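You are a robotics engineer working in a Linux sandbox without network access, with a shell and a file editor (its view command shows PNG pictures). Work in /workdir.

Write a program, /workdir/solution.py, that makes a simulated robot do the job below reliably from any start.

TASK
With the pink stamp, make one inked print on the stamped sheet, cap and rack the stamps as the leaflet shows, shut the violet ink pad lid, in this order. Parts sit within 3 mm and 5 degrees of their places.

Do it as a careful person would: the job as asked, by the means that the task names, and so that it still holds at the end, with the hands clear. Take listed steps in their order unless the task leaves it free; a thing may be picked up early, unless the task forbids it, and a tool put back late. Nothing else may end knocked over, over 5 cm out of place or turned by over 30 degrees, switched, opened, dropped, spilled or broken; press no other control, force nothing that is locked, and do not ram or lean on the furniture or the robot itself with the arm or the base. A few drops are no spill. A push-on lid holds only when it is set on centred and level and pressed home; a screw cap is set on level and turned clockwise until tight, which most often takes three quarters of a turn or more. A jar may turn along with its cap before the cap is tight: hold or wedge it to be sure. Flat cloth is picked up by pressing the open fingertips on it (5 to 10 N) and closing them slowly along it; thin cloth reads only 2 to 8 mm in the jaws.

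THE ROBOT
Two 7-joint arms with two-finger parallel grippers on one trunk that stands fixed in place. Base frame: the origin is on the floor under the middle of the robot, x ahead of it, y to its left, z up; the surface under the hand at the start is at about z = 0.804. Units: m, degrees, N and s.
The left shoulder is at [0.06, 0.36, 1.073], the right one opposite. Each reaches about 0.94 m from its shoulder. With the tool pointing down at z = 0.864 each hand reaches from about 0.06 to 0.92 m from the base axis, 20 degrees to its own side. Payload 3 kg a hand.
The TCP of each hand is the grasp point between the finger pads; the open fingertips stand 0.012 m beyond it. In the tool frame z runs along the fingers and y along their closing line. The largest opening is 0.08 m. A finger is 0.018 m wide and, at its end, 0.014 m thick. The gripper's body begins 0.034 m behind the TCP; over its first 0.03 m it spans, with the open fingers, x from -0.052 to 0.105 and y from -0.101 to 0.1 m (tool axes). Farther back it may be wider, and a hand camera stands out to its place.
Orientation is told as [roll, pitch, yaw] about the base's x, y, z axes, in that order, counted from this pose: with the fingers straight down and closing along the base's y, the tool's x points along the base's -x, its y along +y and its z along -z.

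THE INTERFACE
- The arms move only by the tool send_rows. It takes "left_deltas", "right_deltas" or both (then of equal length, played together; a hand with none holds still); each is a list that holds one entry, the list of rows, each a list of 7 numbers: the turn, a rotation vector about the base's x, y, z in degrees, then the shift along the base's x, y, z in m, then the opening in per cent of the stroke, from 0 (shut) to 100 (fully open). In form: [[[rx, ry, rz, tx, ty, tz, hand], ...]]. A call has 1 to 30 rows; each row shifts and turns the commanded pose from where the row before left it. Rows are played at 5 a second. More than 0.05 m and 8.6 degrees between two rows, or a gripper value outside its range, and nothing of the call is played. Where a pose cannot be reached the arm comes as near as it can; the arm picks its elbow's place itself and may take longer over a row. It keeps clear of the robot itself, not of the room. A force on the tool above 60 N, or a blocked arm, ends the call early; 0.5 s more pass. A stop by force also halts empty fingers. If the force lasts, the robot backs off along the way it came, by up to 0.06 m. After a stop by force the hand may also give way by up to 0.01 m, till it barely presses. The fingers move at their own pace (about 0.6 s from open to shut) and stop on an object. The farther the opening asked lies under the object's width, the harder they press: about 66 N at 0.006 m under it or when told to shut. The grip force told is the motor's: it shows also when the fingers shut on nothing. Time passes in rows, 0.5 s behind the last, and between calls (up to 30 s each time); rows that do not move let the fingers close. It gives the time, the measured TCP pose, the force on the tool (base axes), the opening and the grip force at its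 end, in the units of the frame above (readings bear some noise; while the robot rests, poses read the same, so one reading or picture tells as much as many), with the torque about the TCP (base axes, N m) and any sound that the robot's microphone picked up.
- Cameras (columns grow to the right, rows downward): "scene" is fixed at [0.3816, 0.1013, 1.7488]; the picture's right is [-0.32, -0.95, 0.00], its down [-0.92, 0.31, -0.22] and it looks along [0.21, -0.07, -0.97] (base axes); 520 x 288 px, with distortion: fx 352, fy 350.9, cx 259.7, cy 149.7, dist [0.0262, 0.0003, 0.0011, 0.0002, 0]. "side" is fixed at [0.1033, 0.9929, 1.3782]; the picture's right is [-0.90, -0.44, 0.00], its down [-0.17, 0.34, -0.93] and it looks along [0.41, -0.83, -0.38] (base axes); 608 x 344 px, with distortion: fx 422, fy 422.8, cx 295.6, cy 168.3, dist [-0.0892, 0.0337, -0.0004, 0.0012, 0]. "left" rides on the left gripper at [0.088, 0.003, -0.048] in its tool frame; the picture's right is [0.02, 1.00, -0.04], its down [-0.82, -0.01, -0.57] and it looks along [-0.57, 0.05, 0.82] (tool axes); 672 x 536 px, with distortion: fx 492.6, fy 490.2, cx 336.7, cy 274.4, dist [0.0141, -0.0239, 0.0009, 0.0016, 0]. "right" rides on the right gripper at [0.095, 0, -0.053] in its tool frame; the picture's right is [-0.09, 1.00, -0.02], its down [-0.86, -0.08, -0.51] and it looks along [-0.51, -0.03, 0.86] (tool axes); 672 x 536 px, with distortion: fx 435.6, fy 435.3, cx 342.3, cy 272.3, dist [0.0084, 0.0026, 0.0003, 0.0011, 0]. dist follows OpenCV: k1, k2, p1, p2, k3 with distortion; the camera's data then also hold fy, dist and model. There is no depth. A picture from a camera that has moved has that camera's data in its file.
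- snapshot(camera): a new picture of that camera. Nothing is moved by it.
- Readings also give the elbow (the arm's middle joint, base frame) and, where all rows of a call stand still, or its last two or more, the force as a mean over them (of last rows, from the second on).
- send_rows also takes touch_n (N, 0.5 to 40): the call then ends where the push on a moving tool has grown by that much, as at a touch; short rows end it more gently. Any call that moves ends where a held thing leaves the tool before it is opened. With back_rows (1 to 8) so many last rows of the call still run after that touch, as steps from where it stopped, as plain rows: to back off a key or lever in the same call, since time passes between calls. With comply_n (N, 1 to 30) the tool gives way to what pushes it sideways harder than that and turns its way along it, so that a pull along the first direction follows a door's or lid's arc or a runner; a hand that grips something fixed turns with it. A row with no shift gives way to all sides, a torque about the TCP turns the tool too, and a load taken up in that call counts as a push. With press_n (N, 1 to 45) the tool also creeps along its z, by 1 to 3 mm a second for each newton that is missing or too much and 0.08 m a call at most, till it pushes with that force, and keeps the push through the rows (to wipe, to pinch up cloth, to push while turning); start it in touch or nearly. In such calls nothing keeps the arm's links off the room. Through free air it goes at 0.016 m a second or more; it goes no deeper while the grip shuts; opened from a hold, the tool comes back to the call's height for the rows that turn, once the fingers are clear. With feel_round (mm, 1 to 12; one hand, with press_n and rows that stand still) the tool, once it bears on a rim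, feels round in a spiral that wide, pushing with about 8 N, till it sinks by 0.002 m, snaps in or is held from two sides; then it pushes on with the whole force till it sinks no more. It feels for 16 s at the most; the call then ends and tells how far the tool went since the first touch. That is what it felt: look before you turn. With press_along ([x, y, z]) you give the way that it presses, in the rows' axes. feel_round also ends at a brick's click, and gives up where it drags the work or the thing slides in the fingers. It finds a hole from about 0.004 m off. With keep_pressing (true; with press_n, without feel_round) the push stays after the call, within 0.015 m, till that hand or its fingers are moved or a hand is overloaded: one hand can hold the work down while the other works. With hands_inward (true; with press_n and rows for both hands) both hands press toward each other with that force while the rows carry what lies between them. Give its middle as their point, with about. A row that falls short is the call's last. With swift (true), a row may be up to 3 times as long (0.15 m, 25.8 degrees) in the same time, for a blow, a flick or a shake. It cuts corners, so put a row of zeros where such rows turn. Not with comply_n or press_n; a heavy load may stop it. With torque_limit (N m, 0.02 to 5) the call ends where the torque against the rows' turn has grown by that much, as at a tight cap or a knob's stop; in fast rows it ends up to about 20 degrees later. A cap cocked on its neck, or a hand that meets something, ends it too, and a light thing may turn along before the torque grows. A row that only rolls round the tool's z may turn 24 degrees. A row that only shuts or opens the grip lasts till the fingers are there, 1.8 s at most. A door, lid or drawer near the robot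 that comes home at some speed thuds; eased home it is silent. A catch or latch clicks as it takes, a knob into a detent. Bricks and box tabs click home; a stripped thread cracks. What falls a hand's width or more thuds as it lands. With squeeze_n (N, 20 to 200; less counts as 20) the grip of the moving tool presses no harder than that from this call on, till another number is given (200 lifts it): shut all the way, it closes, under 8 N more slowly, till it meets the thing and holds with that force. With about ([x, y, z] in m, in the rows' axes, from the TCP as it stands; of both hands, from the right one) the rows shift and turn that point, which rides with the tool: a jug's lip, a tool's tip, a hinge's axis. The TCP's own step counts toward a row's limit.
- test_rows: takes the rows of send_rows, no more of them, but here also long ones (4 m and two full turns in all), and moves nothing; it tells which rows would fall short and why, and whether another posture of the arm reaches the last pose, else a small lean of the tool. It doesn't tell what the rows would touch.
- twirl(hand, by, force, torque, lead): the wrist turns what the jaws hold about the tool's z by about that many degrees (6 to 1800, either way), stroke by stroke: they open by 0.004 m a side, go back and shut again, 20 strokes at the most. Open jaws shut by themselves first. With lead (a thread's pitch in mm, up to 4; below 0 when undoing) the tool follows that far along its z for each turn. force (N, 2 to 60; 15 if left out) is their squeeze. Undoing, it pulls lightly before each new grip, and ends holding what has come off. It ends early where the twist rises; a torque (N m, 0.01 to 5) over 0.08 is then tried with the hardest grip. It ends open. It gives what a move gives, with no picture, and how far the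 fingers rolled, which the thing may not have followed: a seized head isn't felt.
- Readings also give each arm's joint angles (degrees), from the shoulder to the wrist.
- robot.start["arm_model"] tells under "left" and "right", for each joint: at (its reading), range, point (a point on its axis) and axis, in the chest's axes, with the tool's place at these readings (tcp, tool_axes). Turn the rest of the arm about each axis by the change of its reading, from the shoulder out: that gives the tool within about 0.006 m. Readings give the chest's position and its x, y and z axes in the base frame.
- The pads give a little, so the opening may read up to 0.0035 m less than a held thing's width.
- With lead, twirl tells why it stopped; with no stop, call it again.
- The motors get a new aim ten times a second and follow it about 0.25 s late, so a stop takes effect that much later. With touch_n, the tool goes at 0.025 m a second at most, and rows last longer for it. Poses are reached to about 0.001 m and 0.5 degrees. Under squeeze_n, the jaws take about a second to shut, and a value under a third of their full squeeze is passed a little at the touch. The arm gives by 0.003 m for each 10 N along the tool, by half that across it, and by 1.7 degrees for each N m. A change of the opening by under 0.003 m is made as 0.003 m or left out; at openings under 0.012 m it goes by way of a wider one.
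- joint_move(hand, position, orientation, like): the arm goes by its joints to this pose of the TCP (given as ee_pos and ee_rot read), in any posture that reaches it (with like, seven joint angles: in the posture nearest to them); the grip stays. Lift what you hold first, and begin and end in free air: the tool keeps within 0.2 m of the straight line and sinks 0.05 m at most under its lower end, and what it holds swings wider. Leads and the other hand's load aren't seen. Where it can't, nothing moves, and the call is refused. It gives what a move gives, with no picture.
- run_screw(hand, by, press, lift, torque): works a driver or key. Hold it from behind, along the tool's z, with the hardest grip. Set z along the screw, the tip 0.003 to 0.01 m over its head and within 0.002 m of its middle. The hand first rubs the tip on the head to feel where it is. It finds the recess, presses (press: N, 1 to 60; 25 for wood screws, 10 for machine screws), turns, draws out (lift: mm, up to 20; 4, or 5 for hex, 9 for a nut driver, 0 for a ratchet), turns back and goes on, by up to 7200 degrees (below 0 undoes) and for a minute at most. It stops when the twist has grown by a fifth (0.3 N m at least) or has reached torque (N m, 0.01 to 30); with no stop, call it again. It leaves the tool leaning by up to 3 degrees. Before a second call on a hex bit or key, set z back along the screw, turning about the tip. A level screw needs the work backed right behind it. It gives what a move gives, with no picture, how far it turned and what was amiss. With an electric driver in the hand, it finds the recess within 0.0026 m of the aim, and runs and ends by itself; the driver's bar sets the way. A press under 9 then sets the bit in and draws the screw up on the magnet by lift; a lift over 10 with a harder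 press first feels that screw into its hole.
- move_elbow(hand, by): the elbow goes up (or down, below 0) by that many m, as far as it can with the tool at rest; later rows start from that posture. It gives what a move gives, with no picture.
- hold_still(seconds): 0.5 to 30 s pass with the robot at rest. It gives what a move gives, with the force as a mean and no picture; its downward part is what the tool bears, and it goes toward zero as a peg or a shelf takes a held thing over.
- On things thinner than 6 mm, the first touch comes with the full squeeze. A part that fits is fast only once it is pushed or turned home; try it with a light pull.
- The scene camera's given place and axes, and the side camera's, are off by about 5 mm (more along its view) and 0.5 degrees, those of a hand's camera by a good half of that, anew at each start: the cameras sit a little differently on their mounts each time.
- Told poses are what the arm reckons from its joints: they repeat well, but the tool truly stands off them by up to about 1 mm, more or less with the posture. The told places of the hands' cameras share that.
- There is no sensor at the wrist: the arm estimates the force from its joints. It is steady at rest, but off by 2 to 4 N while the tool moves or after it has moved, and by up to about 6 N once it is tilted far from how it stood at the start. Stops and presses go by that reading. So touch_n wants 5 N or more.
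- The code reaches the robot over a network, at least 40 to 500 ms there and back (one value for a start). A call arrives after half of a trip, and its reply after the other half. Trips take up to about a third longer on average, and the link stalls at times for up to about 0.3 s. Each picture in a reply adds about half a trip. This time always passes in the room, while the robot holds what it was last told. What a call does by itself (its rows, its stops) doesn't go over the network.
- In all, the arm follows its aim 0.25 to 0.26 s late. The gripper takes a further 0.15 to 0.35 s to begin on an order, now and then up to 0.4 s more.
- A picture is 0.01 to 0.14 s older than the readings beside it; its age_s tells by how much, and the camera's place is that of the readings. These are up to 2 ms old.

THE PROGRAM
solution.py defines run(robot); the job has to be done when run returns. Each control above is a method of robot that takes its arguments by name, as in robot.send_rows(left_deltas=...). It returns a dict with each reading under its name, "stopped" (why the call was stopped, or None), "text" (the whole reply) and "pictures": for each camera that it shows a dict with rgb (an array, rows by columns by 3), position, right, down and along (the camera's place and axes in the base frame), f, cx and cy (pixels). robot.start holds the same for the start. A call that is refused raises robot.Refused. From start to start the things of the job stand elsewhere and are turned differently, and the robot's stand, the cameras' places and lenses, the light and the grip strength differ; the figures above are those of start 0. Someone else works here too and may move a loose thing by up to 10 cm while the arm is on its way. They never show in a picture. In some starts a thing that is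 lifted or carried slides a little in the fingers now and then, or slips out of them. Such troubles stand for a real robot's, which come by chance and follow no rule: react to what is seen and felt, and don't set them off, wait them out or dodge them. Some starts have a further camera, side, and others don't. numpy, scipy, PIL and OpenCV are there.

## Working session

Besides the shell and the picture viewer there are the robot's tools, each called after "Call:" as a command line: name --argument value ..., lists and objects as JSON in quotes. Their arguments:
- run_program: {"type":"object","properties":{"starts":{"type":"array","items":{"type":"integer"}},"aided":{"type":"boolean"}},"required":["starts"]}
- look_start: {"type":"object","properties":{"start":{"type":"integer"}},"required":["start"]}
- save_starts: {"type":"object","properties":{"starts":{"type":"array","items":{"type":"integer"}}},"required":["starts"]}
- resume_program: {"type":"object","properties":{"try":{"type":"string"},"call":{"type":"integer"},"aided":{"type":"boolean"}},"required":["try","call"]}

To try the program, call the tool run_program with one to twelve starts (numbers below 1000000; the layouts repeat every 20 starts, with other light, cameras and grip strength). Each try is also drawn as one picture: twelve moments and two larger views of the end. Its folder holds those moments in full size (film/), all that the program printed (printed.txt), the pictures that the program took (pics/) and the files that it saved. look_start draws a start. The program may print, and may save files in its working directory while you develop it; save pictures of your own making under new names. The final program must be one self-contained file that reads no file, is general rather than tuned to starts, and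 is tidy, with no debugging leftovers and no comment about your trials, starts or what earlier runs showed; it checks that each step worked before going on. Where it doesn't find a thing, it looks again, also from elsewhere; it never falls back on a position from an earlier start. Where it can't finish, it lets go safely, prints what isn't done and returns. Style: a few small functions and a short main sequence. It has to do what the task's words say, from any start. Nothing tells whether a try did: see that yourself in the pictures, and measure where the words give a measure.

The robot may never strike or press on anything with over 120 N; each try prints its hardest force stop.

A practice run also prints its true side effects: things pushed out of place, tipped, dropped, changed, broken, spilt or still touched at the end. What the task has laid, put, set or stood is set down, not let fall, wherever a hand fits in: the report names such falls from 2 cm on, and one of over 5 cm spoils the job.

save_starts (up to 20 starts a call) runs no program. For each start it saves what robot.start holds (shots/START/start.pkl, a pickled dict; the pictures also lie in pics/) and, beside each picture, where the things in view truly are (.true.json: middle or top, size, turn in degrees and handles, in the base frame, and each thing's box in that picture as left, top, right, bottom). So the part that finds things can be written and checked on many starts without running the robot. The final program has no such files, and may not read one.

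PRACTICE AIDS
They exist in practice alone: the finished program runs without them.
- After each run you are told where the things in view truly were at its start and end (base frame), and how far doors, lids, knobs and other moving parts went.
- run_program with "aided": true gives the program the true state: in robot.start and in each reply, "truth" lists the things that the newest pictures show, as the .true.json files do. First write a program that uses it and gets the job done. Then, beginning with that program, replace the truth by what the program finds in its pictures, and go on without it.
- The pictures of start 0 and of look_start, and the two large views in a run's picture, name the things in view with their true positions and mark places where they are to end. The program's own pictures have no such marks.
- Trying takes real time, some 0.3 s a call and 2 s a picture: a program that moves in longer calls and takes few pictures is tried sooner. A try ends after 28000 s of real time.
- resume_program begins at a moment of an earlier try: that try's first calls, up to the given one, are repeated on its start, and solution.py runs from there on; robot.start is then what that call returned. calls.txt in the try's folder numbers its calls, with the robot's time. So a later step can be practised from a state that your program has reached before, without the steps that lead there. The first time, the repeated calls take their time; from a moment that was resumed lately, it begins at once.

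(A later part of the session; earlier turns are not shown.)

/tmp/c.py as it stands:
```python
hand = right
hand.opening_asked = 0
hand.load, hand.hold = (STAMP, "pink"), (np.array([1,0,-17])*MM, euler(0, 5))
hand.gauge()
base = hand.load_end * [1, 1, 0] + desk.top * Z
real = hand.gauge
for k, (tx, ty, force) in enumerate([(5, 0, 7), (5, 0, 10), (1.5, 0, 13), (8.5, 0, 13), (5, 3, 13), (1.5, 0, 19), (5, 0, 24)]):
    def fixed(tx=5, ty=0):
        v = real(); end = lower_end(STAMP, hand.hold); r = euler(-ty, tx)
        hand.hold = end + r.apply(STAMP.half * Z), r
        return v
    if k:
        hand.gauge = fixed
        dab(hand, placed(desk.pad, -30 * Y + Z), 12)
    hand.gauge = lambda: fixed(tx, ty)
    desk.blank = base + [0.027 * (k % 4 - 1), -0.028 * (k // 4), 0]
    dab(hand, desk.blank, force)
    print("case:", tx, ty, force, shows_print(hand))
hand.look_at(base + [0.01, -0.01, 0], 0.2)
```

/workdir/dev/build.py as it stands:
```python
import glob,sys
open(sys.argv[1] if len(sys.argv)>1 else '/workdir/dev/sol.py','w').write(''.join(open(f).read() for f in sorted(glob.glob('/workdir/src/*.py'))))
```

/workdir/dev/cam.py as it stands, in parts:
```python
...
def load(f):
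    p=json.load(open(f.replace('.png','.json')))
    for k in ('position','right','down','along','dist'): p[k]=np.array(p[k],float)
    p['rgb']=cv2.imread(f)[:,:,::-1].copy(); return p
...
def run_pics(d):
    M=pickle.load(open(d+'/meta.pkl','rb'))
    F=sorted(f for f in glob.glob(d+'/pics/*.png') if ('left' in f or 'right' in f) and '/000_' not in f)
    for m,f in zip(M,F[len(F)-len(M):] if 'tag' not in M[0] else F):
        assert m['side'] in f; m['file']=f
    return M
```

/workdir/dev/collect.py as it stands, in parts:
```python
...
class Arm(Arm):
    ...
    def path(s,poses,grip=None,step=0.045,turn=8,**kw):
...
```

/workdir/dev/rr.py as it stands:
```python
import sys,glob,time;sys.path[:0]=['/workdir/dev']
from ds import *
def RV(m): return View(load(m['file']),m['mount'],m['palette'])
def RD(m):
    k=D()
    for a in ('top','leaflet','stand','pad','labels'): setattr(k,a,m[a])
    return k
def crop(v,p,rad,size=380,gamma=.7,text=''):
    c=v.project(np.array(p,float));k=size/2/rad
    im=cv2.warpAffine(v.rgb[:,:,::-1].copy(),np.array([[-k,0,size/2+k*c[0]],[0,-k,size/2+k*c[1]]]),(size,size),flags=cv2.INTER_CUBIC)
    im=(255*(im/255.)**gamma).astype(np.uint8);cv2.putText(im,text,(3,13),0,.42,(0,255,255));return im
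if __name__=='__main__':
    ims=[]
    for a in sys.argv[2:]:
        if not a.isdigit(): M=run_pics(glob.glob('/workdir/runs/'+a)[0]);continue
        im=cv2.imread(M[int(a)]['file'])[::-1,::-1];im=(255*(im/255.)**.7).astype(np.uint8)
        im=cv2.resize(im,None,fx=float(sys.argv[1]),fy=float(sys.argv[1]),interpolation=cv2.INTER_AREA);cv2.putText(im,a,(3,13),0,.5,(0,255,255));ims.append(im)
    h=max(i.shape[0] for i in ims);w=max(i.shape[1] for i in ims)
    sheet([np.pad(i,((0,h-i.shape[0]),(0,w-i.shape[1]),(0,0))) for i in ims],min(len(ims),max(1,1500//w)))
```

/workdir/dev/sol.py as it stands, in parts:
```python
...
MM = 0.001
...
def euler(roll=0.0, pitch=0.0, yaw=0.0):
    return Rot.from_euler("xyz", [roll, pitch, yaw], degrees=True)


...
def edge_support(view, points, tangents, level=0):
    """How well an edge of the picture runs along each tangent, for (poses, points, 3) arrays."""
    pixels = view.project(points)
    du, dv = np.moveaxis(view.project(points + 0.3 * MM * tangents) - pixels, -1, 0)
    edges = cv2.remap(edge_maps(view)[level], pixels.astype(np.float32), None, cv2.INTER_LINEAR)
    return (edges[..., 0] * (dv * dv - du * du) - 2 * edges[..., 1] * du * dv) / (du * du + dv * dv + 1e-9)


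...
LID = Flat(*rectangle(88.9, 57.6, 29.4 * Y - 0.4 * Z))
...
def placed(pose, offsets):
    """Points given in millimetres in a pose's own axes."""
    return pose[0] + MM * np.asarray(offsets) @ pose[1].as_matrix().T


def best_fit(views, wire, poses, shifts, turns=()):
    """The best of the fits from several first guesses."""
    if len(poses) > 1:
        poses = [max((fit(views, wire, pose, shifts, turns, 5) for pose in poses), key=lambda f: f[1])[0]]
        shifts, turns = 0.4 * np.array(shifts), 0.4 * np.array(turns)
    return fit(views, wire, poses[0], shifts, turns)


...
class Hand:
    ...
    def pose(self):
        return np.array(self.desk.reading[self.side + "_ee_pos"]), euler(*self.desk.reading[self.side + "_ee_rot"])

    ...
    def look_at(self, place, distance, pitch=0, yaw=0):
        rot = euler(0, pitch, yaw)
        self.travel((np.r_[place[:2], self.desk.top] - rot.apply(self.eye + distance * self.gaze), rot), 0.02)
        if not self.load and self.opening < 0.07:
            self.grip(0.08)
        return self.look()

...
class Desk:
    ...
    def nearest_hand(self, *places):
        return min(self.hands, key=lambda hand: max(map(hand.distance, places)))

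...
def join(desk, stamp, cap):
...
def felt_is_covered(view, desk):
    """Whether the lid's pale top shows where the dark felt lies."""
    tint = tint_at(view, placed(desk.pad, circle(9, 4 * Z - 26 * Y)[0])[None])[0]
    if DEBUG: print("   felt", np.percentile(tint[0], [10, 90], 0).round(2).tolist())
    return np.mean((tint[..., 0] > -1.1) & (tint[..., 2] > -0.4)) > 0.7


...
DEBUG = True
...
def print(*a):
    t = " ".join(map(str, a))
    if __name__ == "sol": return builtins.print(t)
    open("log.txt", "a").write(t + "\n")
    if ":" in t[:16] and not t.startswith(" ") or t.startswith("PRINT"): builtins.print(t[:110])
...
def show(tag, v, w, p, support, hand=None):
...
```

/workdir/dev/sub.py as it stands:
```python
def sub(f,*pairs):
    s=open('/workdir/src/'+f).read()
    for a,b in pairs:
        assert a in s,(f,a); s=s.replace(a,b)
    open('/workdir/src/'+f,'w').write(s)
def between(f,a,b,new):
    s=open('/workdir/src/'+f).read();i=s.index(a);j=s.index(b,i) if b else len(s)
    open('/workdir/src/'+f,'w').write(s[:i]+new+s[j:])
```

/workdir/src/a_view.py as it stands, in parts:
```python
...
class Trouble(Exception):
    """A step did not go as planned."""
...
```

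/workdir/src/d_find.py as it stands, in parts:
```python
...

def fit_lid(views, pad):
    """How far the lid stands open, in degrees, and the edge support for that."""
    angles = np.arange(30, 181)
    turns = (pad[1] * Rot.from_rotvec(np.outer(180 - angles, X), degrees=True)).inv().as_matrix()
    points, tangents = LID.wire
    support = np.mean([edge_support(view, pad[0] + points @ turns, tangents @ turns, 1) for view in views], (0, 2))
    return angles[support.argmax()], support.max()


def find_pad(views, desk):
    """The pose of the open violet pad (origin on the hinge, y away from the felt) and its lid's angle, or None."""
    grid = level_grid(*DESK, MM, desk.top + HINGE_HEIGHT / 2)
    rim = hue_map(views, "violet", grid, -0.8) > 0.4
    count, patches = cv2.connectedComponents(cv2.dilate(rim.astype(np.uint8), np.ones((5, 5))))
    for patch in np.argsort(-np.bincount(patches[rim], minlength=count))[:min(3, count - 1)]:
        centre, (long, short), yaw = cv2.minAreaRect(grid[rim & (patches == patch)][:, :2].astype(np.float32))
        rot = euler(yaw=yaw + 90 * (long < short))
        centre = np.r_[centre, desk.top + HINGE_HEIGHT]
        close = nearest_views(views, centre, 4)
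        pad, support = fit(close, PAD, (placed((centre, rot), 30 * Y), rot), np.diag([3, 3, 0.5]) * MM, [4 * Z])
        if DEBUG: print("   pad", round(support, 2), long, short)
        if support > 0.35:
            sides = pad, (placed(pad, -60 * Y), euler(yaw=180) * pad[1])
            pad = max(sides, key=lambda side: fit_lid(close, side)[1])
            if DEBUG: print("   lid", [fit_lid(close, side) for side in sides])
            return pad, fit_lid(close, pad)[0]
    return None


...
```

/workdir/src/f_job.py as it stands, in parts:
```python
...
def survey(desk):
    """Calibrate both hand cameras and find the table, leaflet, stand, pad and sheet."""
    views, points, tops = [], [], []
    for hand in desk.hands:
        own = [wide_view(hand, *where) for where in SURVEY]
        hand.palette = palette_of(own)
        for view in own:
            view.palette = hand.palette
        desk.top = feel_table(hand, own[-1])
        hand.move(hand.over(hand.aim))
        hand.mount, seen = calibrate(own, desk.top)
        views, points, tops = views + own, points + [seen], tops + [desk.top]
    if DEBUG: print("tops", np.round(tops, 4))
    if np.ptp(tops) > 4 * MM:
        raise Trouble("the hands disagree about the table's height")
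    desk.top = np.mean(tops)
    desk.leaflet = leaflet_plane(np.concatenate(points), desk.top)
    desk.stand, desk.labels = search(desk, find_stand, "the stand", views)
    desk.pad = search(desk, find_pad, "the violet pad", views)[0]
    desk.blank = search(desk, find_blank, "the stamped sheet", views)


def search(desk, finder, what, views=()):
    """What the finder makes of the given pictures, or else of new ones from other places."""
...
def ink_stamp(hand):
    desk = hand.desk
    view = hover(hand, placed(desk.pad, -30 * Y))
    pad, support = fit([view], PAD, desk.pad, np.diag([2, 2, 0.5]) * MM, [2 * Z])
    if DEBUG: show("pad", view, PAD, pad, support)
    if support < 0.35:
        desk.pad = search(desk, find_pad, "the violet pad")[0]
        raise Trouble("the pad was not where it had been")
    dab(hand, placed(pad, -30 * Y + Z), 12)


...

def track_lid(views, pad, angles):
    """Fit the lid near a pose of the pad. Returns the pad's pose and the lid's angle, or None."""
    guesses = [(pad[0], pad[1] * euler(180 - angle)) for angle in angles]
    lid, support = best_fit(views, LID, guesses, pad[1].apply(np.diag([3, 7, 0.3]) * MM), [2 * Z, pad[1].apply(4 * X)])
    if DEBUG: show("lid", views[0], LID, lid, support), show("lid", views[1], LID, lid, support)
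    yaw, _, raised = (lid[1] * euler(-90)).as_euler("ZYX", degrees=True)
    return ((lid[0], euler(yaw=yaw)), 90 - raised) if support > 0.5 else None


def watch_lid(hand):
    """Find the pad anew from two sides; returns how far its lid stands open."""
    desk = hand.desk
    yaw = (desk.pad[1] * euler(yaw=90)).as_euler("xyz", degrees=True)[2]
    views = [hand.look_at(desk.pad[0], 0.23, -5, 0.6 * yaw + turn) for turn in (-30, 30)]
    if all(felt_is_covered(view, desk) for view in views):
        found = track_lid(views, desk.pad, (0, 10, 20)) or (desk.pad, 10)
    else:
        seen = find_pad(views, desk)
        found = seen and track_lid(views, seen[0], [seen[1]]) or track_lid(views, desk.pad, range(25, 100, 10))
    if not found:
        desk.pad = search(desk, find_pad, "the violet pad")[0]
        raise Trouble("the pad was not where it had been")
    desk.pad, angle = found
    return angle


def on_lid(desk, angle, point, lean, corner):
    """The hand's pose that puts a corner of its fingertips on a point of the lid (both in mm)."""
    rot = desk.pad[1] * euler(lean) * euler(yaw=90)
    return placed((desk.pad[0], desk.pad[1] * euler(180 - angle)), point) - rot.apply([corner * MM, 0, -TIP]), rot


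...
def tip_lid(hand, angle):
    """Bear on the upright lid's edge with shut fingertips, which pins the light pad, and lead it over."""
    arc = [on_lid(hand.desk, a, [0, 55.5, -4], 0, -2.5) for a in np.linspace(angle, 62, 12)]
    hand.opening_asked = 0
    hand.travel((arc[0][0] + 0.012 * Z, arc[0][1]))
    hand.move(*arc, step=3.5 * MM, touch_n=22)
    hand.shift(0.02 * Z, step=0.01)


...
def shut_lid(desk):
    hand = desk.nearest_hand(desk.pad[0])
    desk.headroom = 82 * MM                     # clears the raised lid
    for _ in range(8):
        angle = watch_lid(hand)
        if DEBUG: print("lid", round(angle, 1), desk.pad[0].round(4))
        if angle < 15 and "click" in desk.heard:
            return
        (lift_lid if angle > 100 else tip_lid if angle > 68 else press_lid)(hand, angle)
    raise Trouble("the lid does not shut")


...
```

View /workdir/v/a.png

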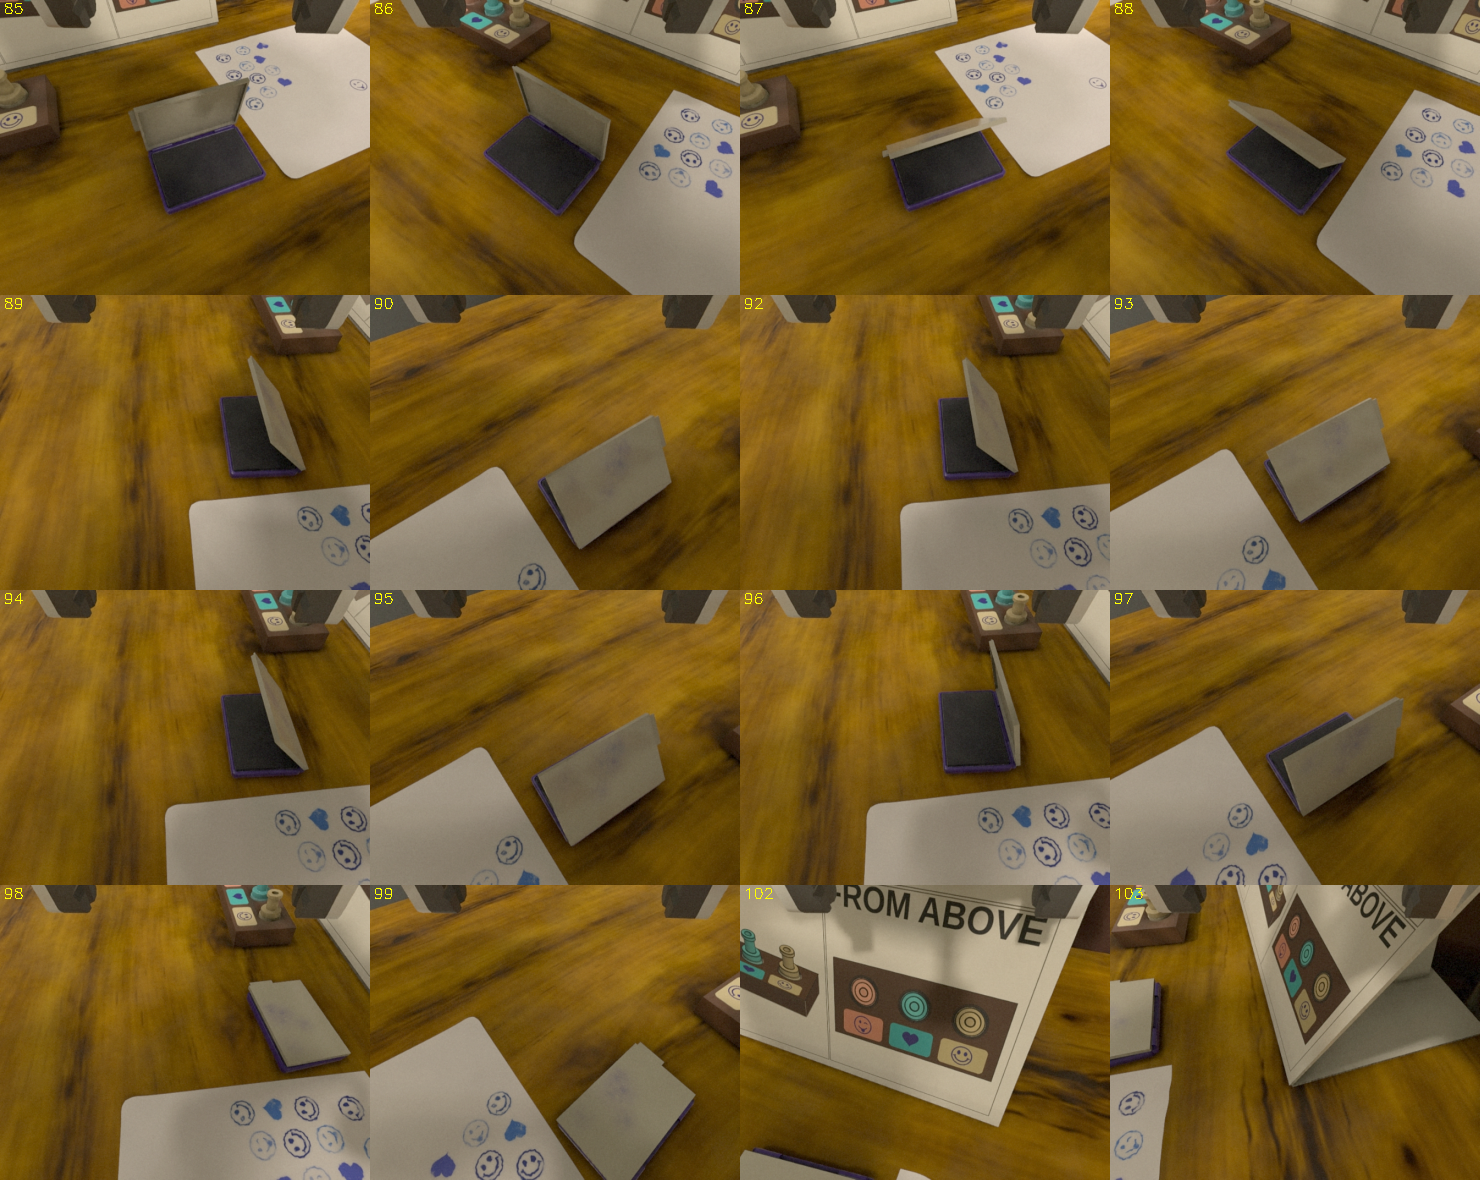

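```bash
cd /workdir && python dev/build.py && cat dev/ds.py dev/cam.py | head -90 && cat > dev/t_lid.py <<'E'
import sys,glob,time,re;sys.path[:0]=['/workdir/dev']
from rr import *
import sol
sol.DEBUG=False
for run in sorted(glob.glob('runs/019*')+glob.glob('runs/021*')+glob.glob('runs/023*')):
    M=run_pics(run);L=open(run+'/log.txt').read().split('\n')
    for k,l in enumerate(L):
        if l.startswith('lid '):
            j=int(L[k-1].split()[1]) if L[k-1].split()[0]=='lid' else None
            if j is None: continue
            if '117' in run and j>88: continue
            views=[RV(M[j-1]),RV(M[j])];d=RD(M[j])
            cov=[felt_is_covered(v,d) for v in views]
            out=[]
            t=time.time()
            for sh in (0,-15,15):
                pad=(placed(d.pad,sh*Y),d.pad[1])
                angles=(0,10,20) if all(cov) else range(25,180,10)
                guesses = [(pad[0], pad[1] * euler(180 - angle)) for angle in angles]
                lid, support = best_fit(views, LID, guesses, pad[1].apply(np.diag([3, 7, 0.3]) * MM), [2 * Z, pad[1].apply(4 * X)])
                yaw, _, raised = (lid[1] * euler(-90)).as_euler("ZYX", degrees=True)
                out.append('%5.1f s%.2f %s'%(90-raised,support,(d.pad[1].inv().apply(lid[0]-d.pad[0])*1e3).round(0)[:2]))
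            print(run[-3:],j,l.split()[1],''.join('C' if c else '-' for c in cov),' | '.join(out),'%.1fs'%((time.time()-t)/3))
E
python dev/t_lid.py
```

```text
import sys,glob,time;sys.path[:0]=['/workdir/dev']
from cam import *
from sol import *
import sol
CAL=pickle.load(open('/workdir/dev/cal.pkl','rb'))
RUNS=sorted(glob.glob('runs/00[89]*'))
def data(runs=RUNS):
    for d in runs:
        M=run_pics(d)
        for m in M:
            m['d']=d;m['z0']=M[9]['truth']['wooden stamp stand']['foot_top_z'][0];m['top']=CAL[d,m['side']][1]
        yield d,M
def V(m): return View(load(m['file']),CAL[m['d'],m['side']][0])
def tcp(m,side=None):
    s=side or m['side'];return np.array(m['read'][s+'_ee_pos']),euler(*m['read'][s+'_ee_rot'])
def draw(v,items,size=280,rad=None,text='',gamma=.7):
    P=[v.project(p[0]+p[1].apply(w(v,p)[0])) for w,p in items];A=np.concatenate(P)
    c=(A.max(0)+A.min(0))/2;rad=rad or (A.max(0)-A.min(0)).max()*.65;k=size/2/rad
    im=cv2.warpAffine(v.rgb[:,:,::-1].copy(),np.array([[k,0,size/2-k*c[0]],[0,k,size/2-k*c[1]]]),(size,size),flags=cv2.INTER_CUBIC)
    im=(255*(im/255.)**gamma).astype(np.uint8)
    for q in (A-c)*k+size/2: cv2.circle(im,(int(q[0]*16),int(q[1]*16)),14,(0,0,255),-1,cv2.LINE_AA,4)
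    cv2.putText(im,text,(3,13),0,.42,(0,255,255));return im
def sheet(ims,cols,out='v/a.png'):
    ims=list(ims)
    while len(ims)%cols: ims.append(ims[0]*0)
    cv2.imwrite(out,np.vstack([np.hstack(ims[i:i+cols]) for i in range(0,len(ims),cols)]))
class D: pass
_W={}
def V(m):
    k=m['d'],m['side']
    if k not in _W: _W[k]=palette_of([View(load(x['file'])) for x in run_pics(m['d']) if x['tag']=='survey' and x['side']==m['side']])
    return View(load(m['file']),CAL[k][0],_W[k])
def desk_of(d,M):
    k=D();k.top=(CAL[d,'left'][1]+CAL[d,'right'][1])/2;k.leaflet=CAL[d,'leaf'];t=M[9]['truth']['wooden stamp stand'];k.stand=(np.array(t['centre'])+Z*.012,euler(yaw=t['yaw']));return k
import numpy as np, cv2, json
def load(f):
    p=json.load(open(f.replace('.png','.json')))
    for k in ('position','right','down','along','dist'): p[k]=np.array(p[k],float)
    p['rgb']=cv2.imread(f)[:,:,::-1].copy(); return p
def proj(p,X):
    d=np.asarray(X)-p['position']; z=d@p['along']; x=d@p['right']/z; y=d@p['down']/z
    k1,k2,p1,p2,k3=p['dist']; r=x*x+y*y; s=1+r*(k1+r*(k2+r*k3))
    return np.stack([p['cx']+p['f']*(x*s+2*p1*x*y+p2*(r+2*x*x)),p['cy']+p['fy']*(y*s+p1*(r+2*y*y)+2*p2*x*y)],-1)
def rect(p,o,u,v,ur,vr,res):
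    U,V=np.meshgrid(np.arange(*ur,res),np.arange(*vr,res))
    m=proj(p,np.array(o)+U[...,None]*np.array(u)+V[...,None]*np.array(v)).astype(np.float32)
    return cv2.remap(p['rgb'],m[...,0],m[...,1],cv2.INTER_CUBIC)
import glob,pickle
def run_pics(d):
    M=pickle.load(open(d+'/meta.pkl','rb'))
    F=sorted(f for f in glob.glob(d+'/pics/*.png') if ('left' in f or 'right' in f) and '/000_' not in f)
    for m,f in zip(M,F[len(F)-len(M):] if 'tag' not in M[0] else F):
        assert m['side'] in f; m['file']=f
    return M
115 105 177.6 -- 177.7 s0.86 [-2.  2.] | 177.4 s0.87 [-2.  2.] | 177.7 s0.87 [-2.  2.] 0.4s
115 107 142.5 -- 141.9 s0.88 [1. 0.] | 141.6 s0.88 [1. 0.] | 142.0 s0.88 [0. 0.] 0.4s
115 109 104.2 -- 104.1 s0.84 [1. 1.] | 104.0 s0.84 [1. 0.] | 104.2 s0.84 [1. 1.] 0.4s
115 111 86.0 --  85.9 s0.82 [1. 1.] |  85.9 s0.82 [1. 1.] |  85.9 s0.82 [1. 1.] 0.4s
115 113 59.0 --  58.9 s0.90 [-1.  1.] |  59.0 s0.89 [-1.  2.] |  59.0 s0.89 [-1.  2.] 0.4s
115 115 -6.1 CC  -6.0 s0.67 [0. 5.] |  -5.9 s0.69 [0. 5.] |  -5.9 s0.69 [0. 5.] 0.1s
116 63 174.6 -- 174.8 s0.86 [-2.  1.] | 174.7 s0.86 [-2.  1.] | 174.9 s0.86 [-2.  1.] 0.4s
116 65 141.9 -- 141.4 s0.88 [-0.  1.] | 141.8 s0.89 [-0.  1.] | 141.8 s0.88 [-0.  1.] 0.4s
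116 67 105.6 -- 105.2 s0.84 [0. 0.] | 105.3 s0.84 [0. 0.] | 105.3 s0.84 [0. 0.] 0.4s
116 69 85.5 --  85.7 s0.78 [-0.  2.] |  85.7 s0.78 [-0.  2.] |  85.7 s0.78 [-0.  2.] 0.4s
116 71 56.4 --  14.9 s0.71 [-0. 22.] | 175.7 s0.73 [ -0. -39.] |  15.0 s0.73 [-0. 22.] 0.4s
116 73 -9.5 CC  -9.6 s0.62 [-1. -0.] |  -9.5 s0.62 [-1. -0.] |  -9.4 s0.62 [-1. -0.] 0.1s
117 80 168.1 -- 168.1 s0.88 [2. 2.] | 168.0 s0.88 [2. 2.] | 168.2 s0.88 [2. 2.] 0.4s
117 82 140.1 -- 140.0 s0.85 [-0.  1.] | 139.8 s0.85 [-0.  1.] | 139.4 s0.85 [-0.  1.] 0.4s
117 84 100.8 -- 100.3 s0.87 [0. 1.] | 100.3 s0.87 [0. 1.] | 100.5 s0.87 [0. 1.] 0.4s
117 86 87.5 --  87.7 s0.84 [-0. -0.] |  87.6 s0.84 [-0. -0.] |  87.6 s0.83 [-0. -0.] 0.4s
117 88 59.3 --  44.0 s0.78 [0. 5.] |  44.0 s0.78 [0. 5.] |  44.0 s0.79 [0. 5.] 0.4s
118 65 176.1 -- 176.4 s0.77 [ 2. -3.] | 176.5 s0.77 [ 2. -3.] | 176.5 s0.77 [ 2. -3.] 0.4s
118 67 154.1 -- 154.2 s0.78 [-0.  0.] | 154.1 s0.77 [-0.  0.] | 154.2 s0.78 [-0.  0.] 0.3s
118 69 125.4 -- 125.5 s0.79 [-0. -0.] | 125.3 s0.79 [-0. -0.] | 125.3 s0.79 [-0. -0.] 0.4s
118 71 84.5 --  84.5 s0.72 [1. 4.] |  88.4 s0.67 [ 0. -0.] |  84.5 s0.72 [1. 4.] 0.4s
118 73 3.8 CC   3.8 s0.62 [-0.  5.] |  -3.9 s0.60 [-1.  5.] |   3.8 s0.63 [-0.  5.] 0.1s
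118 75 -0.1 CC  -4.4 s0.58 [-1. -2.] |  -4.7 s0.60 [-1. -2.] |   0.1 s0.59 [-2. -2.] 0.1s
```

```bash
cd /workdir && cat dev/sub.py && python - <<'E'
import sys;sys.path[:0]=['dev']
from sub import *
between('f_job.py','def track_lid','def on_lid','''def watch_lid(hand, before):
    """Look at the pad from two sides; returns how far its lid stands open now."""
    desk, (hinge, rot) = hand.desk, hand.desk.pad
    yaw = (rot * euler(yaw=90)).as_euler("xyz", degrees=True)[2]
    views = [hand.look_at(hinge, 0.23, -5, 0.6 * yaw + turn) for turn in (-30, 30)]
    covered = all(felt_is_covered(view, desk) for view in views)
    angles = np.arange(0, 25, 10) if covered else np.arange(25, np.clip(before + 30, 100, 180), 10)
    lid, support = best_fit(views, LID, [(hinge, rot * euler(180 - angle)) for angle in angles],
                            rot.apply(np.diag([3, 7, 0.3]) * MM), [2 * Z, rot.apply(4 * X)])
    if DEBUG: show("lid", views[0], LID, lid, support), show("lid", views[1], LID, lid, support)
    if support < (0.4 if covered else 0.55):
        desk.pad = search(desk, find_pad, "the violet pad", views)
        raise Trouble("the pad was not where it had been")
    yaw, _, raised = (lid[1] * euler(-90)).as_euler("ZYX", degrees=True)
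    desk.pad = lid[0], euler(yaw=yaw)
    return 90 - raised


''')
sub('f_job.py',
('search(desk, find_pad, "the violet pad", views)[0]','search(desk, find_pad, "the violet pad", views)'),
('search(desk, find_pad, "the violet pad")[0]','search(desk, find_pad, "the violet pad")'),
('''    hand = desk.nearest_hand(desk.pad[0])
    desk.headroom''','''    hand, angle = desk.nearest_hand(desk.pad[0]), 180
    desk.headroom'''),
('watch_lid(hand)\n        if DEBUG','watch_lid(hand, angle)\n        if DEBUG'),
('''    arc = [on_lid(hand.desk, a, [0, 55.5, -4], 0, -2.5) for a in np.linspace(angle, 62, 12)]
''','''    angles = np.linspace(angle, 60, 12)
    radii = np.interp(angles, (68, 84), (58, 55.5))         # easing off, or the pad would shoot out backward
    arc = [on_lid(hand.desk, a, [0, radius, -4], 0, -2.5) for a, radius in zip(angles, radii)]
'''))
sub('d_find.py',
('''def fit_lid(views, pad):
    """How far the lid stands open, in degrees, and the edge support for that."""
    angles = np.arange(30, 181)
    turns = (pad[1] * Rot.from_rotvec(np.outer(180 - angles, X), degrees=True)).inv().as_matrix()
    points, tangents = LID.wire
    support = np.mean([edge_support(view, pad[0] + points @ turns, tangents @ turns, 1) for view in views], (0, 2))
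    return angles[support.argmax()], support.max()
''','''def lid_support(views, pad):
    """The best edge support for an open lid that is hinged at this pose."""
    turns = (pad[1] * Rot.from_rotvec(np.outer(np.arange(120), X), degrees=True)).inv().as_matrix()
    points, tangents = LID.wire
    return np.mean([edge_support(view, pad[0] + points @ turns, tangents @ turns, 1) for view in views], (0, 2)).max()
'''),
(" and its lid's angle, or None",", or None"),
('''            pad = max(sides, key=lambda side: fit_lid(close, side)[1])
            if DEBUG: print("   lid", [fit_lid(close, side) for side in sides])
            return pad, fit_lid(close, pad)[0]
''','''            if DEBUG: print("   sides", [lid_support(close, side).round(2) for side in sides])
            if desk.pad:
                return min(sides, key=lambda side: (side[1] * desk.pad[1].inv()).magnitude())
            return max(sides, key=lambda side: lid_support(close, side))
'''),
('''        if support > 0.35:
            sides''','''        if support > 0.35 and min(long, short) > 0.03:
            sides'''))
E
python dev/build.py; grep -n "def watch_lid" -A3 src/f_job.py; grep -n "fit_lid\|track_lid" src/*.py; grep -h -B1 "^   lid \[" runs/0{19,21,23}*/log.txt | grep -v "^--" | awk 'NR<400' | paste - - | awk '{print}' | sed 's/np.int64//g;s/np.float64//g' | cut -c1-150 | head -0; for r in runs/0{19,21,23}*; do echo $r $(grep -m1 -B1 "^   lid \[" $r/log.txt | sed 's/np.int64//g;s/np.float64//g' | tr -d '\n' | sed -E 's/([0-9]\.[0-9]{3})[0-9]+/\1/g'); done
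```

```text
def sub(f,*pairs):
    s=open('/workdir/src/'+f).read()
    for a,b in pairs:
        assert a in s,(f,a); s=s.replace(a,b)
    open('/workdir/src/'+f,'w').write(s)
def between(f,a,b,new):
    s=open('/workdir/src/'+f).read();i=s.index(a);j=s.index(b,i) if b else len(s)
    open('/workdir/src/'+f,'w').write(s[:i]+new+s[j:])
451:def watch_lid(hand, before):
452-    """Look at the pad from two sides; returns how far its lid stands open now."""
453-    desk, (hinge, rot) = hand.desk, hand.desk.pad
454-    yaw = (rot * euler(yaw=90)).as_euler("xyz", degrees=True)[2]
runs/019_start105 pad 0.67 0.092 0.069 lid [((147), (0.305)), ((163), (0.476))]
runs/019_start106 pad 0.6 0.062 0.093 lid [((34), (0.307)), ((179), (0.589))]
runs/019_start107 pad 0.58 0.063 0.093 lid [((67), (0.205)), ((175), (0.467))]
runs/019_start108 pad 0.63 0.063 0.093 lid [((30), (0.358)), ((172), (0.668))]
runs/019_start109 pad 0.58 0.090 0.063 lid [((108), (0.317)), ((162), (0.462))]
runs/019_start110 pad 0.64 0.092 0.066 lid [((123), (0.296)), ((166), (0.448))]
runs/021_start111 pad 0.57 0.090 0.066 lid [((30), (0.279)), ((176), (0.583))]
runs/021_start112 pad 0.58 0.091 0.068 lid [((88), (0.283)), ((167), (0.379))]
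runs/021_start113 pad 0.57 0.093 0.065 lid [((114), (0.308)), ((169), (0.491))]
runs/021_start114 pad 0.65 0.062 0.093 lid [((30), (0.357)), ((169), (0.549))]
runs/023_start115 pad 0.58 0.061 0.095 lid [((42), (0.184)), ((180), (0.431))]
runs/023_start116 pad 0.6 0.061 0.093 lid [((37), (0.254)), ((173), (0.563))]
runs/023_start117 pad 0.61 0.092 0.062 lid [((30), (0.407)), ((161), (0.510))]
runs/023_start118 pad 0.61 0.093 0.066 lid [((46), (0.325)), ((178), (0.494))]
```

```bash
cd /workdir && python - <<'E'
import json,glob
for s in sorted(glob.glob('shots/*'),key=lambda s:int(s.split('/')[1])):
    f=glob.glob(s+'/pics/*scene.true.json')
    if not f: continue
    t=json.load(open(f[0]))
    t=t if isinstance(t,list) else t.get('things',t)
    for x in t:
        if 'pad' in x['name']: print(s,{k:v for k,v in x.items() if k not in('box','size')}.__repr__()[:230])
E
```

```text
shots/0 {'name': 'violet ink pad lid', 'centre': [0.639, -0.13, 0.814], 'handles': [[0.675, -0.099, 0.815]], 'moves': 'turns', 'axis': [0.54, 0.84, 0.0], 'pivot': [0.613, -0.114, 0.813], 'now': 173.4, 'shut_open': [0.0, 178.0]}
shots/0 {'name': 'violet ink pad', 'centre': [0.588, -0.098, 0.809], 'yaw': -123.0, 'tilt': 0, 'foot_top_z': [0.804, 0.815]}
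shots/0 {'name': 'red ink pad lid', 'centre': [0.763, 0.39, 0.816], 'handles': [[0.745, 0.434, 0.816]], 'moves': 'turns', 'axis': [-0.07, 1.0, 0.0], 'pivot': [0.793, 0.391, 0.813], 'now': -0.0, 'shut_open': [0.0, 178.0]}
shots/0 {'name': 'red ink pad', 'centre': [0.763, 0.389, 0.809], 'yaw': -86.0, 'tilt': 0, 'foot_top_z': [0.804, 0.815]}
shots/1 {'name': 'violet ink pad lid', 'centre': [0.68, -0.067, 0.821], 'handles': [[0.713, -0.033, 0.825]], 'moves': 'turns', 'axis': [0.46, 0.89, 0.0], 'pivot': [0.654, -0.054, 0.814], 'now': 160.8, 'shut_open': [0.0, 178.0]}
shots/1 {'name': 'violet ink pad', 'centre': [0.627, -0.04, 0.81], 'yaw': -117.0, 'tilt': 0, 'foot_top_z': [0.805, 0.815]}
shots/1 {'name': 'red ink pad lid', 'centre': [0.776, 0.445, 0.817], 'handles': [[0.756, 0.488, 0.817]], 'moves': 'turns', 'axis': [-0.12, 0.99, 0.0], 'pivot': [0.806, 0.448, 0.814], 'now': -0.0, 'shut_open': [0.0, 178.0]}
shots/1 {'name': 'red ink pad', 'centre': [0.776, 0.444, 0.81], 'yaw': -83.0, 'tilt': 0, 'foot_top_z': [0.805, 0.815]}
shots/2 {'name': 'violet ink pad lid', 'centre': [0.749, -0.096, 0.821], 'handles': [[0.719, -0.06, 0.825]], 'moves': 'turns', 'axis': [-0.84, 0.54, 0.0], 'pivot': [0.734, -0.121, 0.815], 'now': 162.7, 'shut_open': [0.0, 178.0]}
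shots/2 {'name': 'violet ink pad', 'centre': [0.718, -0.146, 0.811], 'yaw': -32.0, 'tilt': 0, 'foot_top_z': [0.806, 0.816]}
shots/2 {'name': 'red ink pad lid', 'centre': [0.754, 0.375, 0.818], 'handles': [[0.708, 0.386, 0.818]], 'moves': 'turns', 'axis': [-0.86, 0.52, 0.0], 'pivot': [0.77, 0.4, 0.815], 'now': -0.0, 'shut_open': [0.0, 178.0]}
shots/2 {'name': 'red ink pad', 'centre': [0.755, 0.374, 0.811], 'yaw': -31.0, 'tilt': 0, 'foot_top_z': [0.806, 0.816]}
shots/3 {'name': 'violet ink pad lid', 'centre': [0.634, -0.229, 0.808], 'handles': [[0.667, -0.196, 0.813]], 'moves': 'turns', 'axis': [0.47, 0.89, 0.0], 'pivot': [0.607, -0.217, 0.801], 'now': 160.8, 'shut_open': [0.0, 178.0]}
shots/3 {'name': 'violet ink pad', 'centre': [0.581, -0.203, 0.798], 'yaw': -118.0, 'tilt': 0, 'foot_top_z': [0.793, 0.803]}
shots/3 {'name': 'red ink pad lid', 'centre': [0.778, 0.258, 0.805], 'handles': [[0.734, 0.275, 0.805]], 'moves': 'turns', 'axis': [-0.78, 0.63, 0.0], 'pivot': [0.797, 0.28, 0.801], 'now': -0.0, 'shut_open': [0.0, 178.0]}
shots/3 {'name': 'red ink pad', 'centre': [0.779, 0.257, 0.798], 'yaw': -39.0, 'tilt': 0, 'foot_top_z': [0.793, 0.803]}
shots/4 {'name': 'violet ink pad lid', 'centre': [0.696, -0.052, 0.816], 'handles': [[0.706, -0.006, 0.821]], 'moves': 'turns', 'axis': [-0.08, 1.0, 0.0], 'pivot': [0.667, -0.055, 0.808], 'now': 159.6, 'shut_open': [0.0, 178.0]}
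shots/4 {'name': 'red ink pad lid', 'centre': [0.691, 0.433, 0.812], 'handles': [[0.706, 0.478, 0.812]], 'moves': 'turns', 'axis': [0.59, 0.81, 0.0], 'pivot': [0.714, 0.415, 0.808], 'now': -0.0, 'shut_open': [0.0, 178.0]}
shots/4 {'name': 'red ink pad', 'centre': [0.69, 0.432, 0.805], 'yaw': -126.0, 'tilt': 0, 'foot_top_z': [0.8, 0.81]}
shots/4 {'name': 'violet ink pad', 'centre': [0.638, -0.057, 0.805], 'yaw': -86.0, 'tilt': 0, 'foot_top_z': [0.8, 0.81]}
shots/5 {'name': 'violet ink pad lid', 'centre': [0.79, -0.134, 0.817], 'handles': [[0.834, -0.117, 0.822]], 'moves': 'turns', 'axis': [0.8, 0.6, 0.0], 'pivot': [0.771, -0.111, 0.809], 'now': 158.9, 'shut_open': [0.0, 178.0]}
shots/5 {'name': 'red ink pad lid', 'centre': [0.71, 0.44, 0.812], 'handles': [[0.672, 0.467, 0.812]], 'moves': 'turns', 'axis': [-0.61, 0.79, 0.0], 'pivot': [0.735, 0.458, 0.809], 'now': -0.0, 'shut_open': [0.0, 178.0]}
shots/5 {'name': 'red ink pad', 'centre': [0.711, 0.44, 0.805], 'yaw': -52.0, 'tilt': 0, 'foot_top_z': [0.8, 0.81]}
shots/5 {'name': 'violet ink pad', 'centre': [0.753, -0.087, 0.805], 'yaw': -143.0, 'tilt': 0, 'foot_top_z': [0.8, 0.81]}
shots/6 {'name': 'violet ink pad lid', 'centre': [0.693, -0.103, 0.803], 'handles': [[0.663, -0.066, 0.803]], 'moves': 'turns', 'axis': [-0.84, 0.55, 0.0], 'pivot': [0.678, -0.128, 0.805], 'now': 178.0, 'shut_open': [0.0, 178.0]}
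shots/6 {'name': 'violet ink pad', 'centre': [0.661, -0.153, 0.801], 'yaw': -33.0, 'tilt': 0, 'foot_top_z': [0.796, 0.806]}
shots/6 {'name': 'red ink pad lid', 'centre': [0.742, 0.365, 0.808], 'handles': [[0.76, 0.409, 0.808]], 'moves': 'turns', 'axis': [0.64, 0.76, 0.0], 'pivot': [0.764, 0.345, 0.805], 'now': -0.0, 'shut_open': [0.0, 178.0]}
shots/7 {'name': 'violet ink pad lid', 'centre': [0.71, -0.213, 0.808], 'handles': [[0.722, -0.167, 0.81]], 'moves': 'turns', 'axis': [-0.04, 1.0, 0.0], 'pivot': [0.68, -0.215, 0.806], 'now': 170.5, 'shut_open': [0.0, 178.0]}
shots/7 {'name': 'violet ink pad', 'centre': [0.65, -0.217, 0.803], 'yaw': -87.0, 'tilt': 0, 'foot_top_z': [0.797, 0.808]}
shots/7 {'name': 'red ink pad lid', 'centre': [0.765, 0.304, 0.809], 'handles': [[0.746, 0.347, 0.81]], 'moves': 'turns', 'axis': [-0.11, 0.99, 0.0], 'pivot': [0.795, 0.306, 0.806], 'now': -0.0, 'shut_open': [0.0, 178.0]}
shots/7 {'name': 'red ink pad', 'centre': [0.765, 0.303, 0.803], 'yaw': -83.0, 'tilt': 0, 'foot_top_z': [0.797, 0.808]}
shots/8 {'name': 'violet ink pad lid', 'centre': [0.683, -0.094, 0.804], 'handles': [[0.688, -0.047, 0.806]], 'moves': 'turns', 'axis': [-0.2, 0.98, 0.0], 'pivot': [0.654, -0.101, 0.804], 'now': 173.7, 'shut_open': [0.0, 178.0]}
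shots/8 {'name': 'red ink pad lid', 'centre': [0.681, 0.424, 0.807], 'handles': [[0.646, 0.455, 0.807]], 'moves': 'turns', 'axis': [-0.52, 0.85, 0.0], 'pivot': [0.707, 0.439, 0.804], 'now': -0.0, 'shut_open': [0.0, 178.0]}
shots/8 {'name': 'red ink pad', 'centre': [0.682, 0.424, 0.8], 'yaw': -59.0, 'tilt': 0, 'foot_top_z': [0.795, 0.805]}
shots/8 {'name': 'violet ink pad', 'centre': [0.625, -0.107, 0.8], 'yaw': -78.0, 'tilt': 0, 'foot_top_z': [0.795, 0.805]}
shots/9 {'name': 'violet ink pad lid', 'centre': [0.65, -0.175, 0.813], 'handles': [[0.677, -0.137, 0.817]], 'moves': 'turns', 'axis': [0.32, 0.95, 0.0], 'pivot': [0.621, -0.166, 0.809], 'now': 165.9, 'shut_open': [0.0, 178.0]}
shots/9 {'name': 'violet ink pad', 'centre': [0.593, -0.157, 0.805], 'yaw': -109.0, 'tilt': 0, 'foot_top_z': [0.8, 0.81]}
shots/9 {'name': 'red ink pad lid', 'centre': [0.855, 0.307, 0.812], 'handles': [[0.878, 0.348, 0.812]], 'moves': 'turns', 'axis': [0.73, 0.68, 0.0], 'pivot': [0.875, 0.284, 0.809], 'now': -0.0, 'shut_open': [0.0, 178.0]}
shots/9 {'name': 'red ink pad', 'centre': [0.854, 0.306, 0.805], 'yaw': -137.0, 'tilt': 0, 'foot_top_z': [0.8, 0.81]}
shots/10 {'name': 'violet ink pad lid', 'centre': [0.791, -0.193, 0.812], 'handles': [[0.805, -0.148, 0.817]], 'moves': 'turns', 'axis': [0.02, 1.0, 0.0], 'pivot': [0.761, -0.193, 0.806], 'now': 161.2, 'shut_open': [0.0, 178.0]}
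shots/10 {'name': 'red ink pad lid', 'centre': [0.724, 0.343, 0.809], 'handles': [[0.677, 0.346, 0.809]], 'moves': 'turns', 'axis': [-0.94, 0.35, 0.0], 'pivot': [0.736, 0.371, 0.806], 'now': -0.0, 'shut_open': [0.0, 178.0]}
shots/10 {'name': 'red ink pad', 'centre': [0.725, 0.343, 0.802], 'yaw': -21.0, 'tilt': 0, 'foot_top_z': [0.797, 0.807]}
shots/10 {'name': 'violet ink pad', 'centre': [0.732, -0.192, 0.802], 'yaw': -91.0, 'tilt': 0, 'foot_top_z': [0.797, 0.807]}
shots/11 {'name': 'violet ink pad lid', 'centre': [0.654, -0.176, 0.814], 'handles': [[0.688, -0.143, 0.815]], 'moves': 'turns', 'axis': [0.48, 0.88, 0.0], 'pivot': [0.627, -0.162, 0.816], 'now': 178.0, 'shut_open': [0.0, 178.0]}
shots/11 {'name': 'violet ink pad', 'centre': [0.601, -0.148, 0.813], 'yaw': -119.0, 'tilt': 0, 'foot_top_z': [0.808, 0.818]}
shots/11 {'name': 'red ink pad lid', 'centre': [0.848, 0.313, 0.82], 'handles': [[0.853, 0.36, 0.82]], 'moves': 'turns', 'axis': [0.39, 0.92, 0.0], 'pivot': [0.875, 0.3, 0.816], 'now': -0.0, 'shut_open': [0.0, 178.0]}
shots/11 {'name': 'red ink pad', 'centre': [0.848, 0.312, 0.813], 'yaw': -113.0, 'tilt': 0, 'foot_top_z': [0.808, 0.818]}
shots/12 {'name': 'violet ink pad lid', 'centre': [0.704, -0.209, 0.816], 'handles': [[0.75, -0.203, 0.821]], 'moves': 'turns', 'axis': [0.92, 0.4, 0.0], 'pivot': [0.691, -0.182, 0.809], 'now': 159.7, 'shut_open': [0.0, 178.0]}
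shots/12 {'name': 'violet ink pad', 'centre': [0.679, -0.155, 0.805], 'yaw': -156.0, 'tilt': 0, 'foot_top_z': [0.8, 0.81]}
shots/12 {'name': 'red ink pad lid', 'centre': [0.788, 0.343, 0.812], 'handles': [[0.794, 0.39, 0.812]], 'moves': 'turns', 'axis': [0.42, 0.91, 0.0], 'pivot': [0.815, 0.33, 0.809], 'now': -0.0, 'shut_open': [0.0, 178.0]}
shots/12 {'name': 'red ink pad', 'centre': [0.788, 0.342, 0.805], 'yaw': -115.0, 'tilt': 0, 'foot_top_z': [0.8, 0.81]}
shots/13 {'name': 'violet ink pad lid', 'centre': [0.608, -0.273, 0.82], 'handles': [[0.645, -0.245, 0.822]], 'moves': 'turns', 'axis': [0.58, 0.81, 0.0], 'pivot': [0.583, -0.257, 0.817], 'now': 169.6, 'shut_open': [0.0, 178.0]}
shots/13 {'name': 'violet ink pad', 'centre': [0.559, -0.239, 0.814], 'yaw': -126.0, 'tilt': 0, 'foot_top_z': [0.808, 0.819]}
shots/13 {'name': 'red ink pad lid', 'centre': [0.833, 0.189, 0.82], 'handles': [[0.866, 0.223, 0.821]], 'moves': 'turns', 'axis': [0.88, 0.47, 0.0], 'pivot': [0.846, 0.163, 0.817], 'now': -0.0, 'shut_open': [0.0, 178.0]}
shots/13 {'name': 'red ink pad', 'centre': [0.832, 0.189, 0.814], 'yaw': -152.0, 'tilt': 0, 'foot_top_z': [0.808, 0.819]}
shots/14 {'name': 'violet ink pad lid', 'centre': [0.634, -0.137, 0.816], 'handles': [[0.639, -0.09, 0.819]], 'moves': 'turns', 'axis': [-0.18, 0.98, 0.0], 'pivot': [0.604, -0.143, 0.814], 'now': 169.6, 'shut_open': [0.0, 178.0]}
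shots/14 {'name': 'red ink pad lid', 'centre': [0.68, 0.357, 0.817], 'handles': [[0.665, 0.401, 0.817]], 'moves': 'turns', 'axis': [-0.01, 1.0, 0.0], 'pivot': [0.71, 0.356, 0.814], 'now': -0.0, 'shut_open': [0.0, 178.0]}
shots/14 {'name': 'violet ink pad', 'centre': [0.575, -0.148, 0.81], 'yaw': -80.0, 'tilt': 0, 'foot_top_z': [0.805, 0.815]}
shots/14 {'name': 'red ink pad', 'centre': [0.68, 0.356, 0.81], 'yaw': -89.0, 'tilt': 0, 'foot_top_z': [0.805, 0.815]}
shots/15 {'name': 'violet ink pad lid', 'centre': [0.655, -0.241, 0.815], 'handles': [[0.647, -0.194, 0.815]], 'moves': 'turns', 'axis': [-0.45, 0.89, 0.0], 'pivot': [0.629, -0.255, 0.817], 'now': 178.0, 'shut_open': [0.0, 178.0]}
shots/15 {'name': 'red ink pad lid', 'centre': [0.803, 0.219, 0.82], 'handles': [[0.81, 0.265, 0.82]], 'moves': 'turns', 'axis': [0.44, 0.9, 0.0], 'pivot': [0.83, 0.205, 0.817], 'now': -0.0, 'shut_open': [0.0, 178.0]}
shots/15 {'name': 'red ink pad', 'centre': [0.803, 0.218, 0.813], 'yaw': -116.0, 'tilt': 0, 'foot_top_z': [0.808, 0.818]}
shots/15 {'name': 'violet ink pad', 'centre': [0.602, -0.268, 0.813], 'yaw': -63.0, 'tilt': 0, 'foot_top_z': [0.808, 0.818]}
shots/16 {'name': 'violet ink pad lid', 'centre': [0.629, -0.11, 0.799], 'handles': [[0.61, -0.067, 0.8]], 'moves': 'turns', 'axis': [-0.67, 0.74, 0.0], 'pivot': [0.608, -0.131, 0.8], 'now': 175.1, 'shut_open': [0.0, 178.0]}
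shots/16 {'name': 'violet ink pad', 'centre': [0.586, -0.151, 0.796], 'yaw': -48.0, 'tilt': 0, 'foot_top_z': [0.791, 0.801]}
shots/16 {'name': 'red ink pad lid', 'centre': [0.779, 0.336, 0.803], 'handles': [[0.787, 0.383, 0.803]], 'moves': 'turns', 'axis': [0.46, 0.89, 0.0], 'pivot': [0.805, 0.322, 0.8], 'now': -0.0, 'shut_open': [0.0, 178.0]}
shots/16 {'name': 'red ink pad', 'centre': [0.779, 0.335, 0.796], 'yaw': -117.0, 'tilt': 0, 'foot_top_z': [0.791, 0.801]}
shots/17 {'name': 'violet ink pad lid', 'centre': [0.627, -0.172, 0.82], 'handles': [[0.65, -0.131, 0.823]], 'moves': 'turns', 'axis': [0.21, 0.98, 0.0], 'pivot': [0.598, -0.166, 0.816], 'now': 167.9, 'shut_open': [0.0, 178.0]}
shots/17 {'name': 'violet ink pad', 'centre': [0.569, -0.16, 0.813], 'yaw': -102.0, 'tilt': 0, 'foot_top_z': [0.808, 0.818]}
shots/18 {'name': 'violet ink pad lid', 'centre': [0.703, -0.148, 0.803], 'handles': [[0.75, -0.145, 0.804]], 'moves': 'turns', 'axis': [0.93, 0.37, 0.0], 'pivot': [0.691, -0.12, 0.802], 'now': 173.1, 'shut_open': [0.0, 178.0]}
shots/18 {'name': 'violet ink pad', 'centre': [0.68, -0.093, 0.798], 'yaw': -158.0, 'tilt': 0, 'foot_top_z': [0.793, 0.804]}
shots/18 {'name': 'red ink pad lid', 'centre': [0.707, 0.394, 0.805], 'handles': [[0.674, 0.428, 0.805]], 'moves': 'turns', 'axis': [-0.46, 0.89, 0.0], 'pivot': [0.734, 0.407, 0.802], 'now': -0.0, 'shut_open': [0.0, 178.0]}
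shots/18 {'name': 'red ink pad', 'centre': [0.708, 0.394, 0.798], 'yaw': -62.0, 'tilt': 0, 'foot_top_z': [0.793, 0.804]}
shots/19 {'name': 'violet ink pad lid', 'centre': [0.734, -0.088, 0.81], 'handles': [[0.734, -0.041, 0.814]], 'moves': 'turns', 'axis': [-0.27, 0.96, 0.0], 'pivot': [0.706, -0.096, 0.802], 'now': 160.1, 'shut_open': [0.0, 178.0]}
shots/19 {'name': 'violet ink pad', 'centre': [0.677, -0.104, 0.799], 'yaw': -74.0, 'tilt': 0, 'foot_top_z': [0.794, 0.804]}
```

```bash
cd /workdir && python - <<'E'
import sys;sys.path[:0]=['dev']
from sub import *
sub('d_find.py',('np.arange(120), X','np.arange(80), X'),
('''            if desk.pad:
                return min(sides, key=lambda side: (side[1] * desk.pad[1].inv()).magnitude())
            return max(sides, key=lambda side: lid_support(close, side))
''','''            likely = desk.pad[1].apply(Y) if desk.pad else 0.1 * X      # as before, or away from the user
            return max(sides, key=lambda side: lid_support(close, side) + side[1].apply(Y) @ likely)
'''))
E
printf 'print("done", attempt(desk, shut_lid))\n' > /tmp/c.py; python dev/resume.py 023_start116 68 /tmp/c.py; sed -n '/def run/,$p' solution.py | tail -12 | cut -c1-100
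```

```text
call 373 588.2 s snapshot

    robot.start = dict(robot.start, **robot.hold_still(seconds=0.5))
    robot.start["pictures"] = {s: robot.snapshot(camera=s)["pictures"][s] for s in ("left", "right")
    robot.start.setdefault("arm_model", {s: {"point": [[0.06, y, 1.073]]} for s, y in (("left", .36)
    desk = Desk(robot)
    st, hs = pickle.loads(b'\x80\x04\x95\x06\x04\x00\x00\x00\x00\x00\x00}\x94(\x8c\x03top\x94\x8c\x1
    desk.__dict__.update(st)
    for h in desk.hands:
        h.mount, h.palette = hs[h.side]
        h.opening_asked = min(0.08, h.opening)
    right, left = desk.hands
    print("done", attempt(desk, shut_lid))
```

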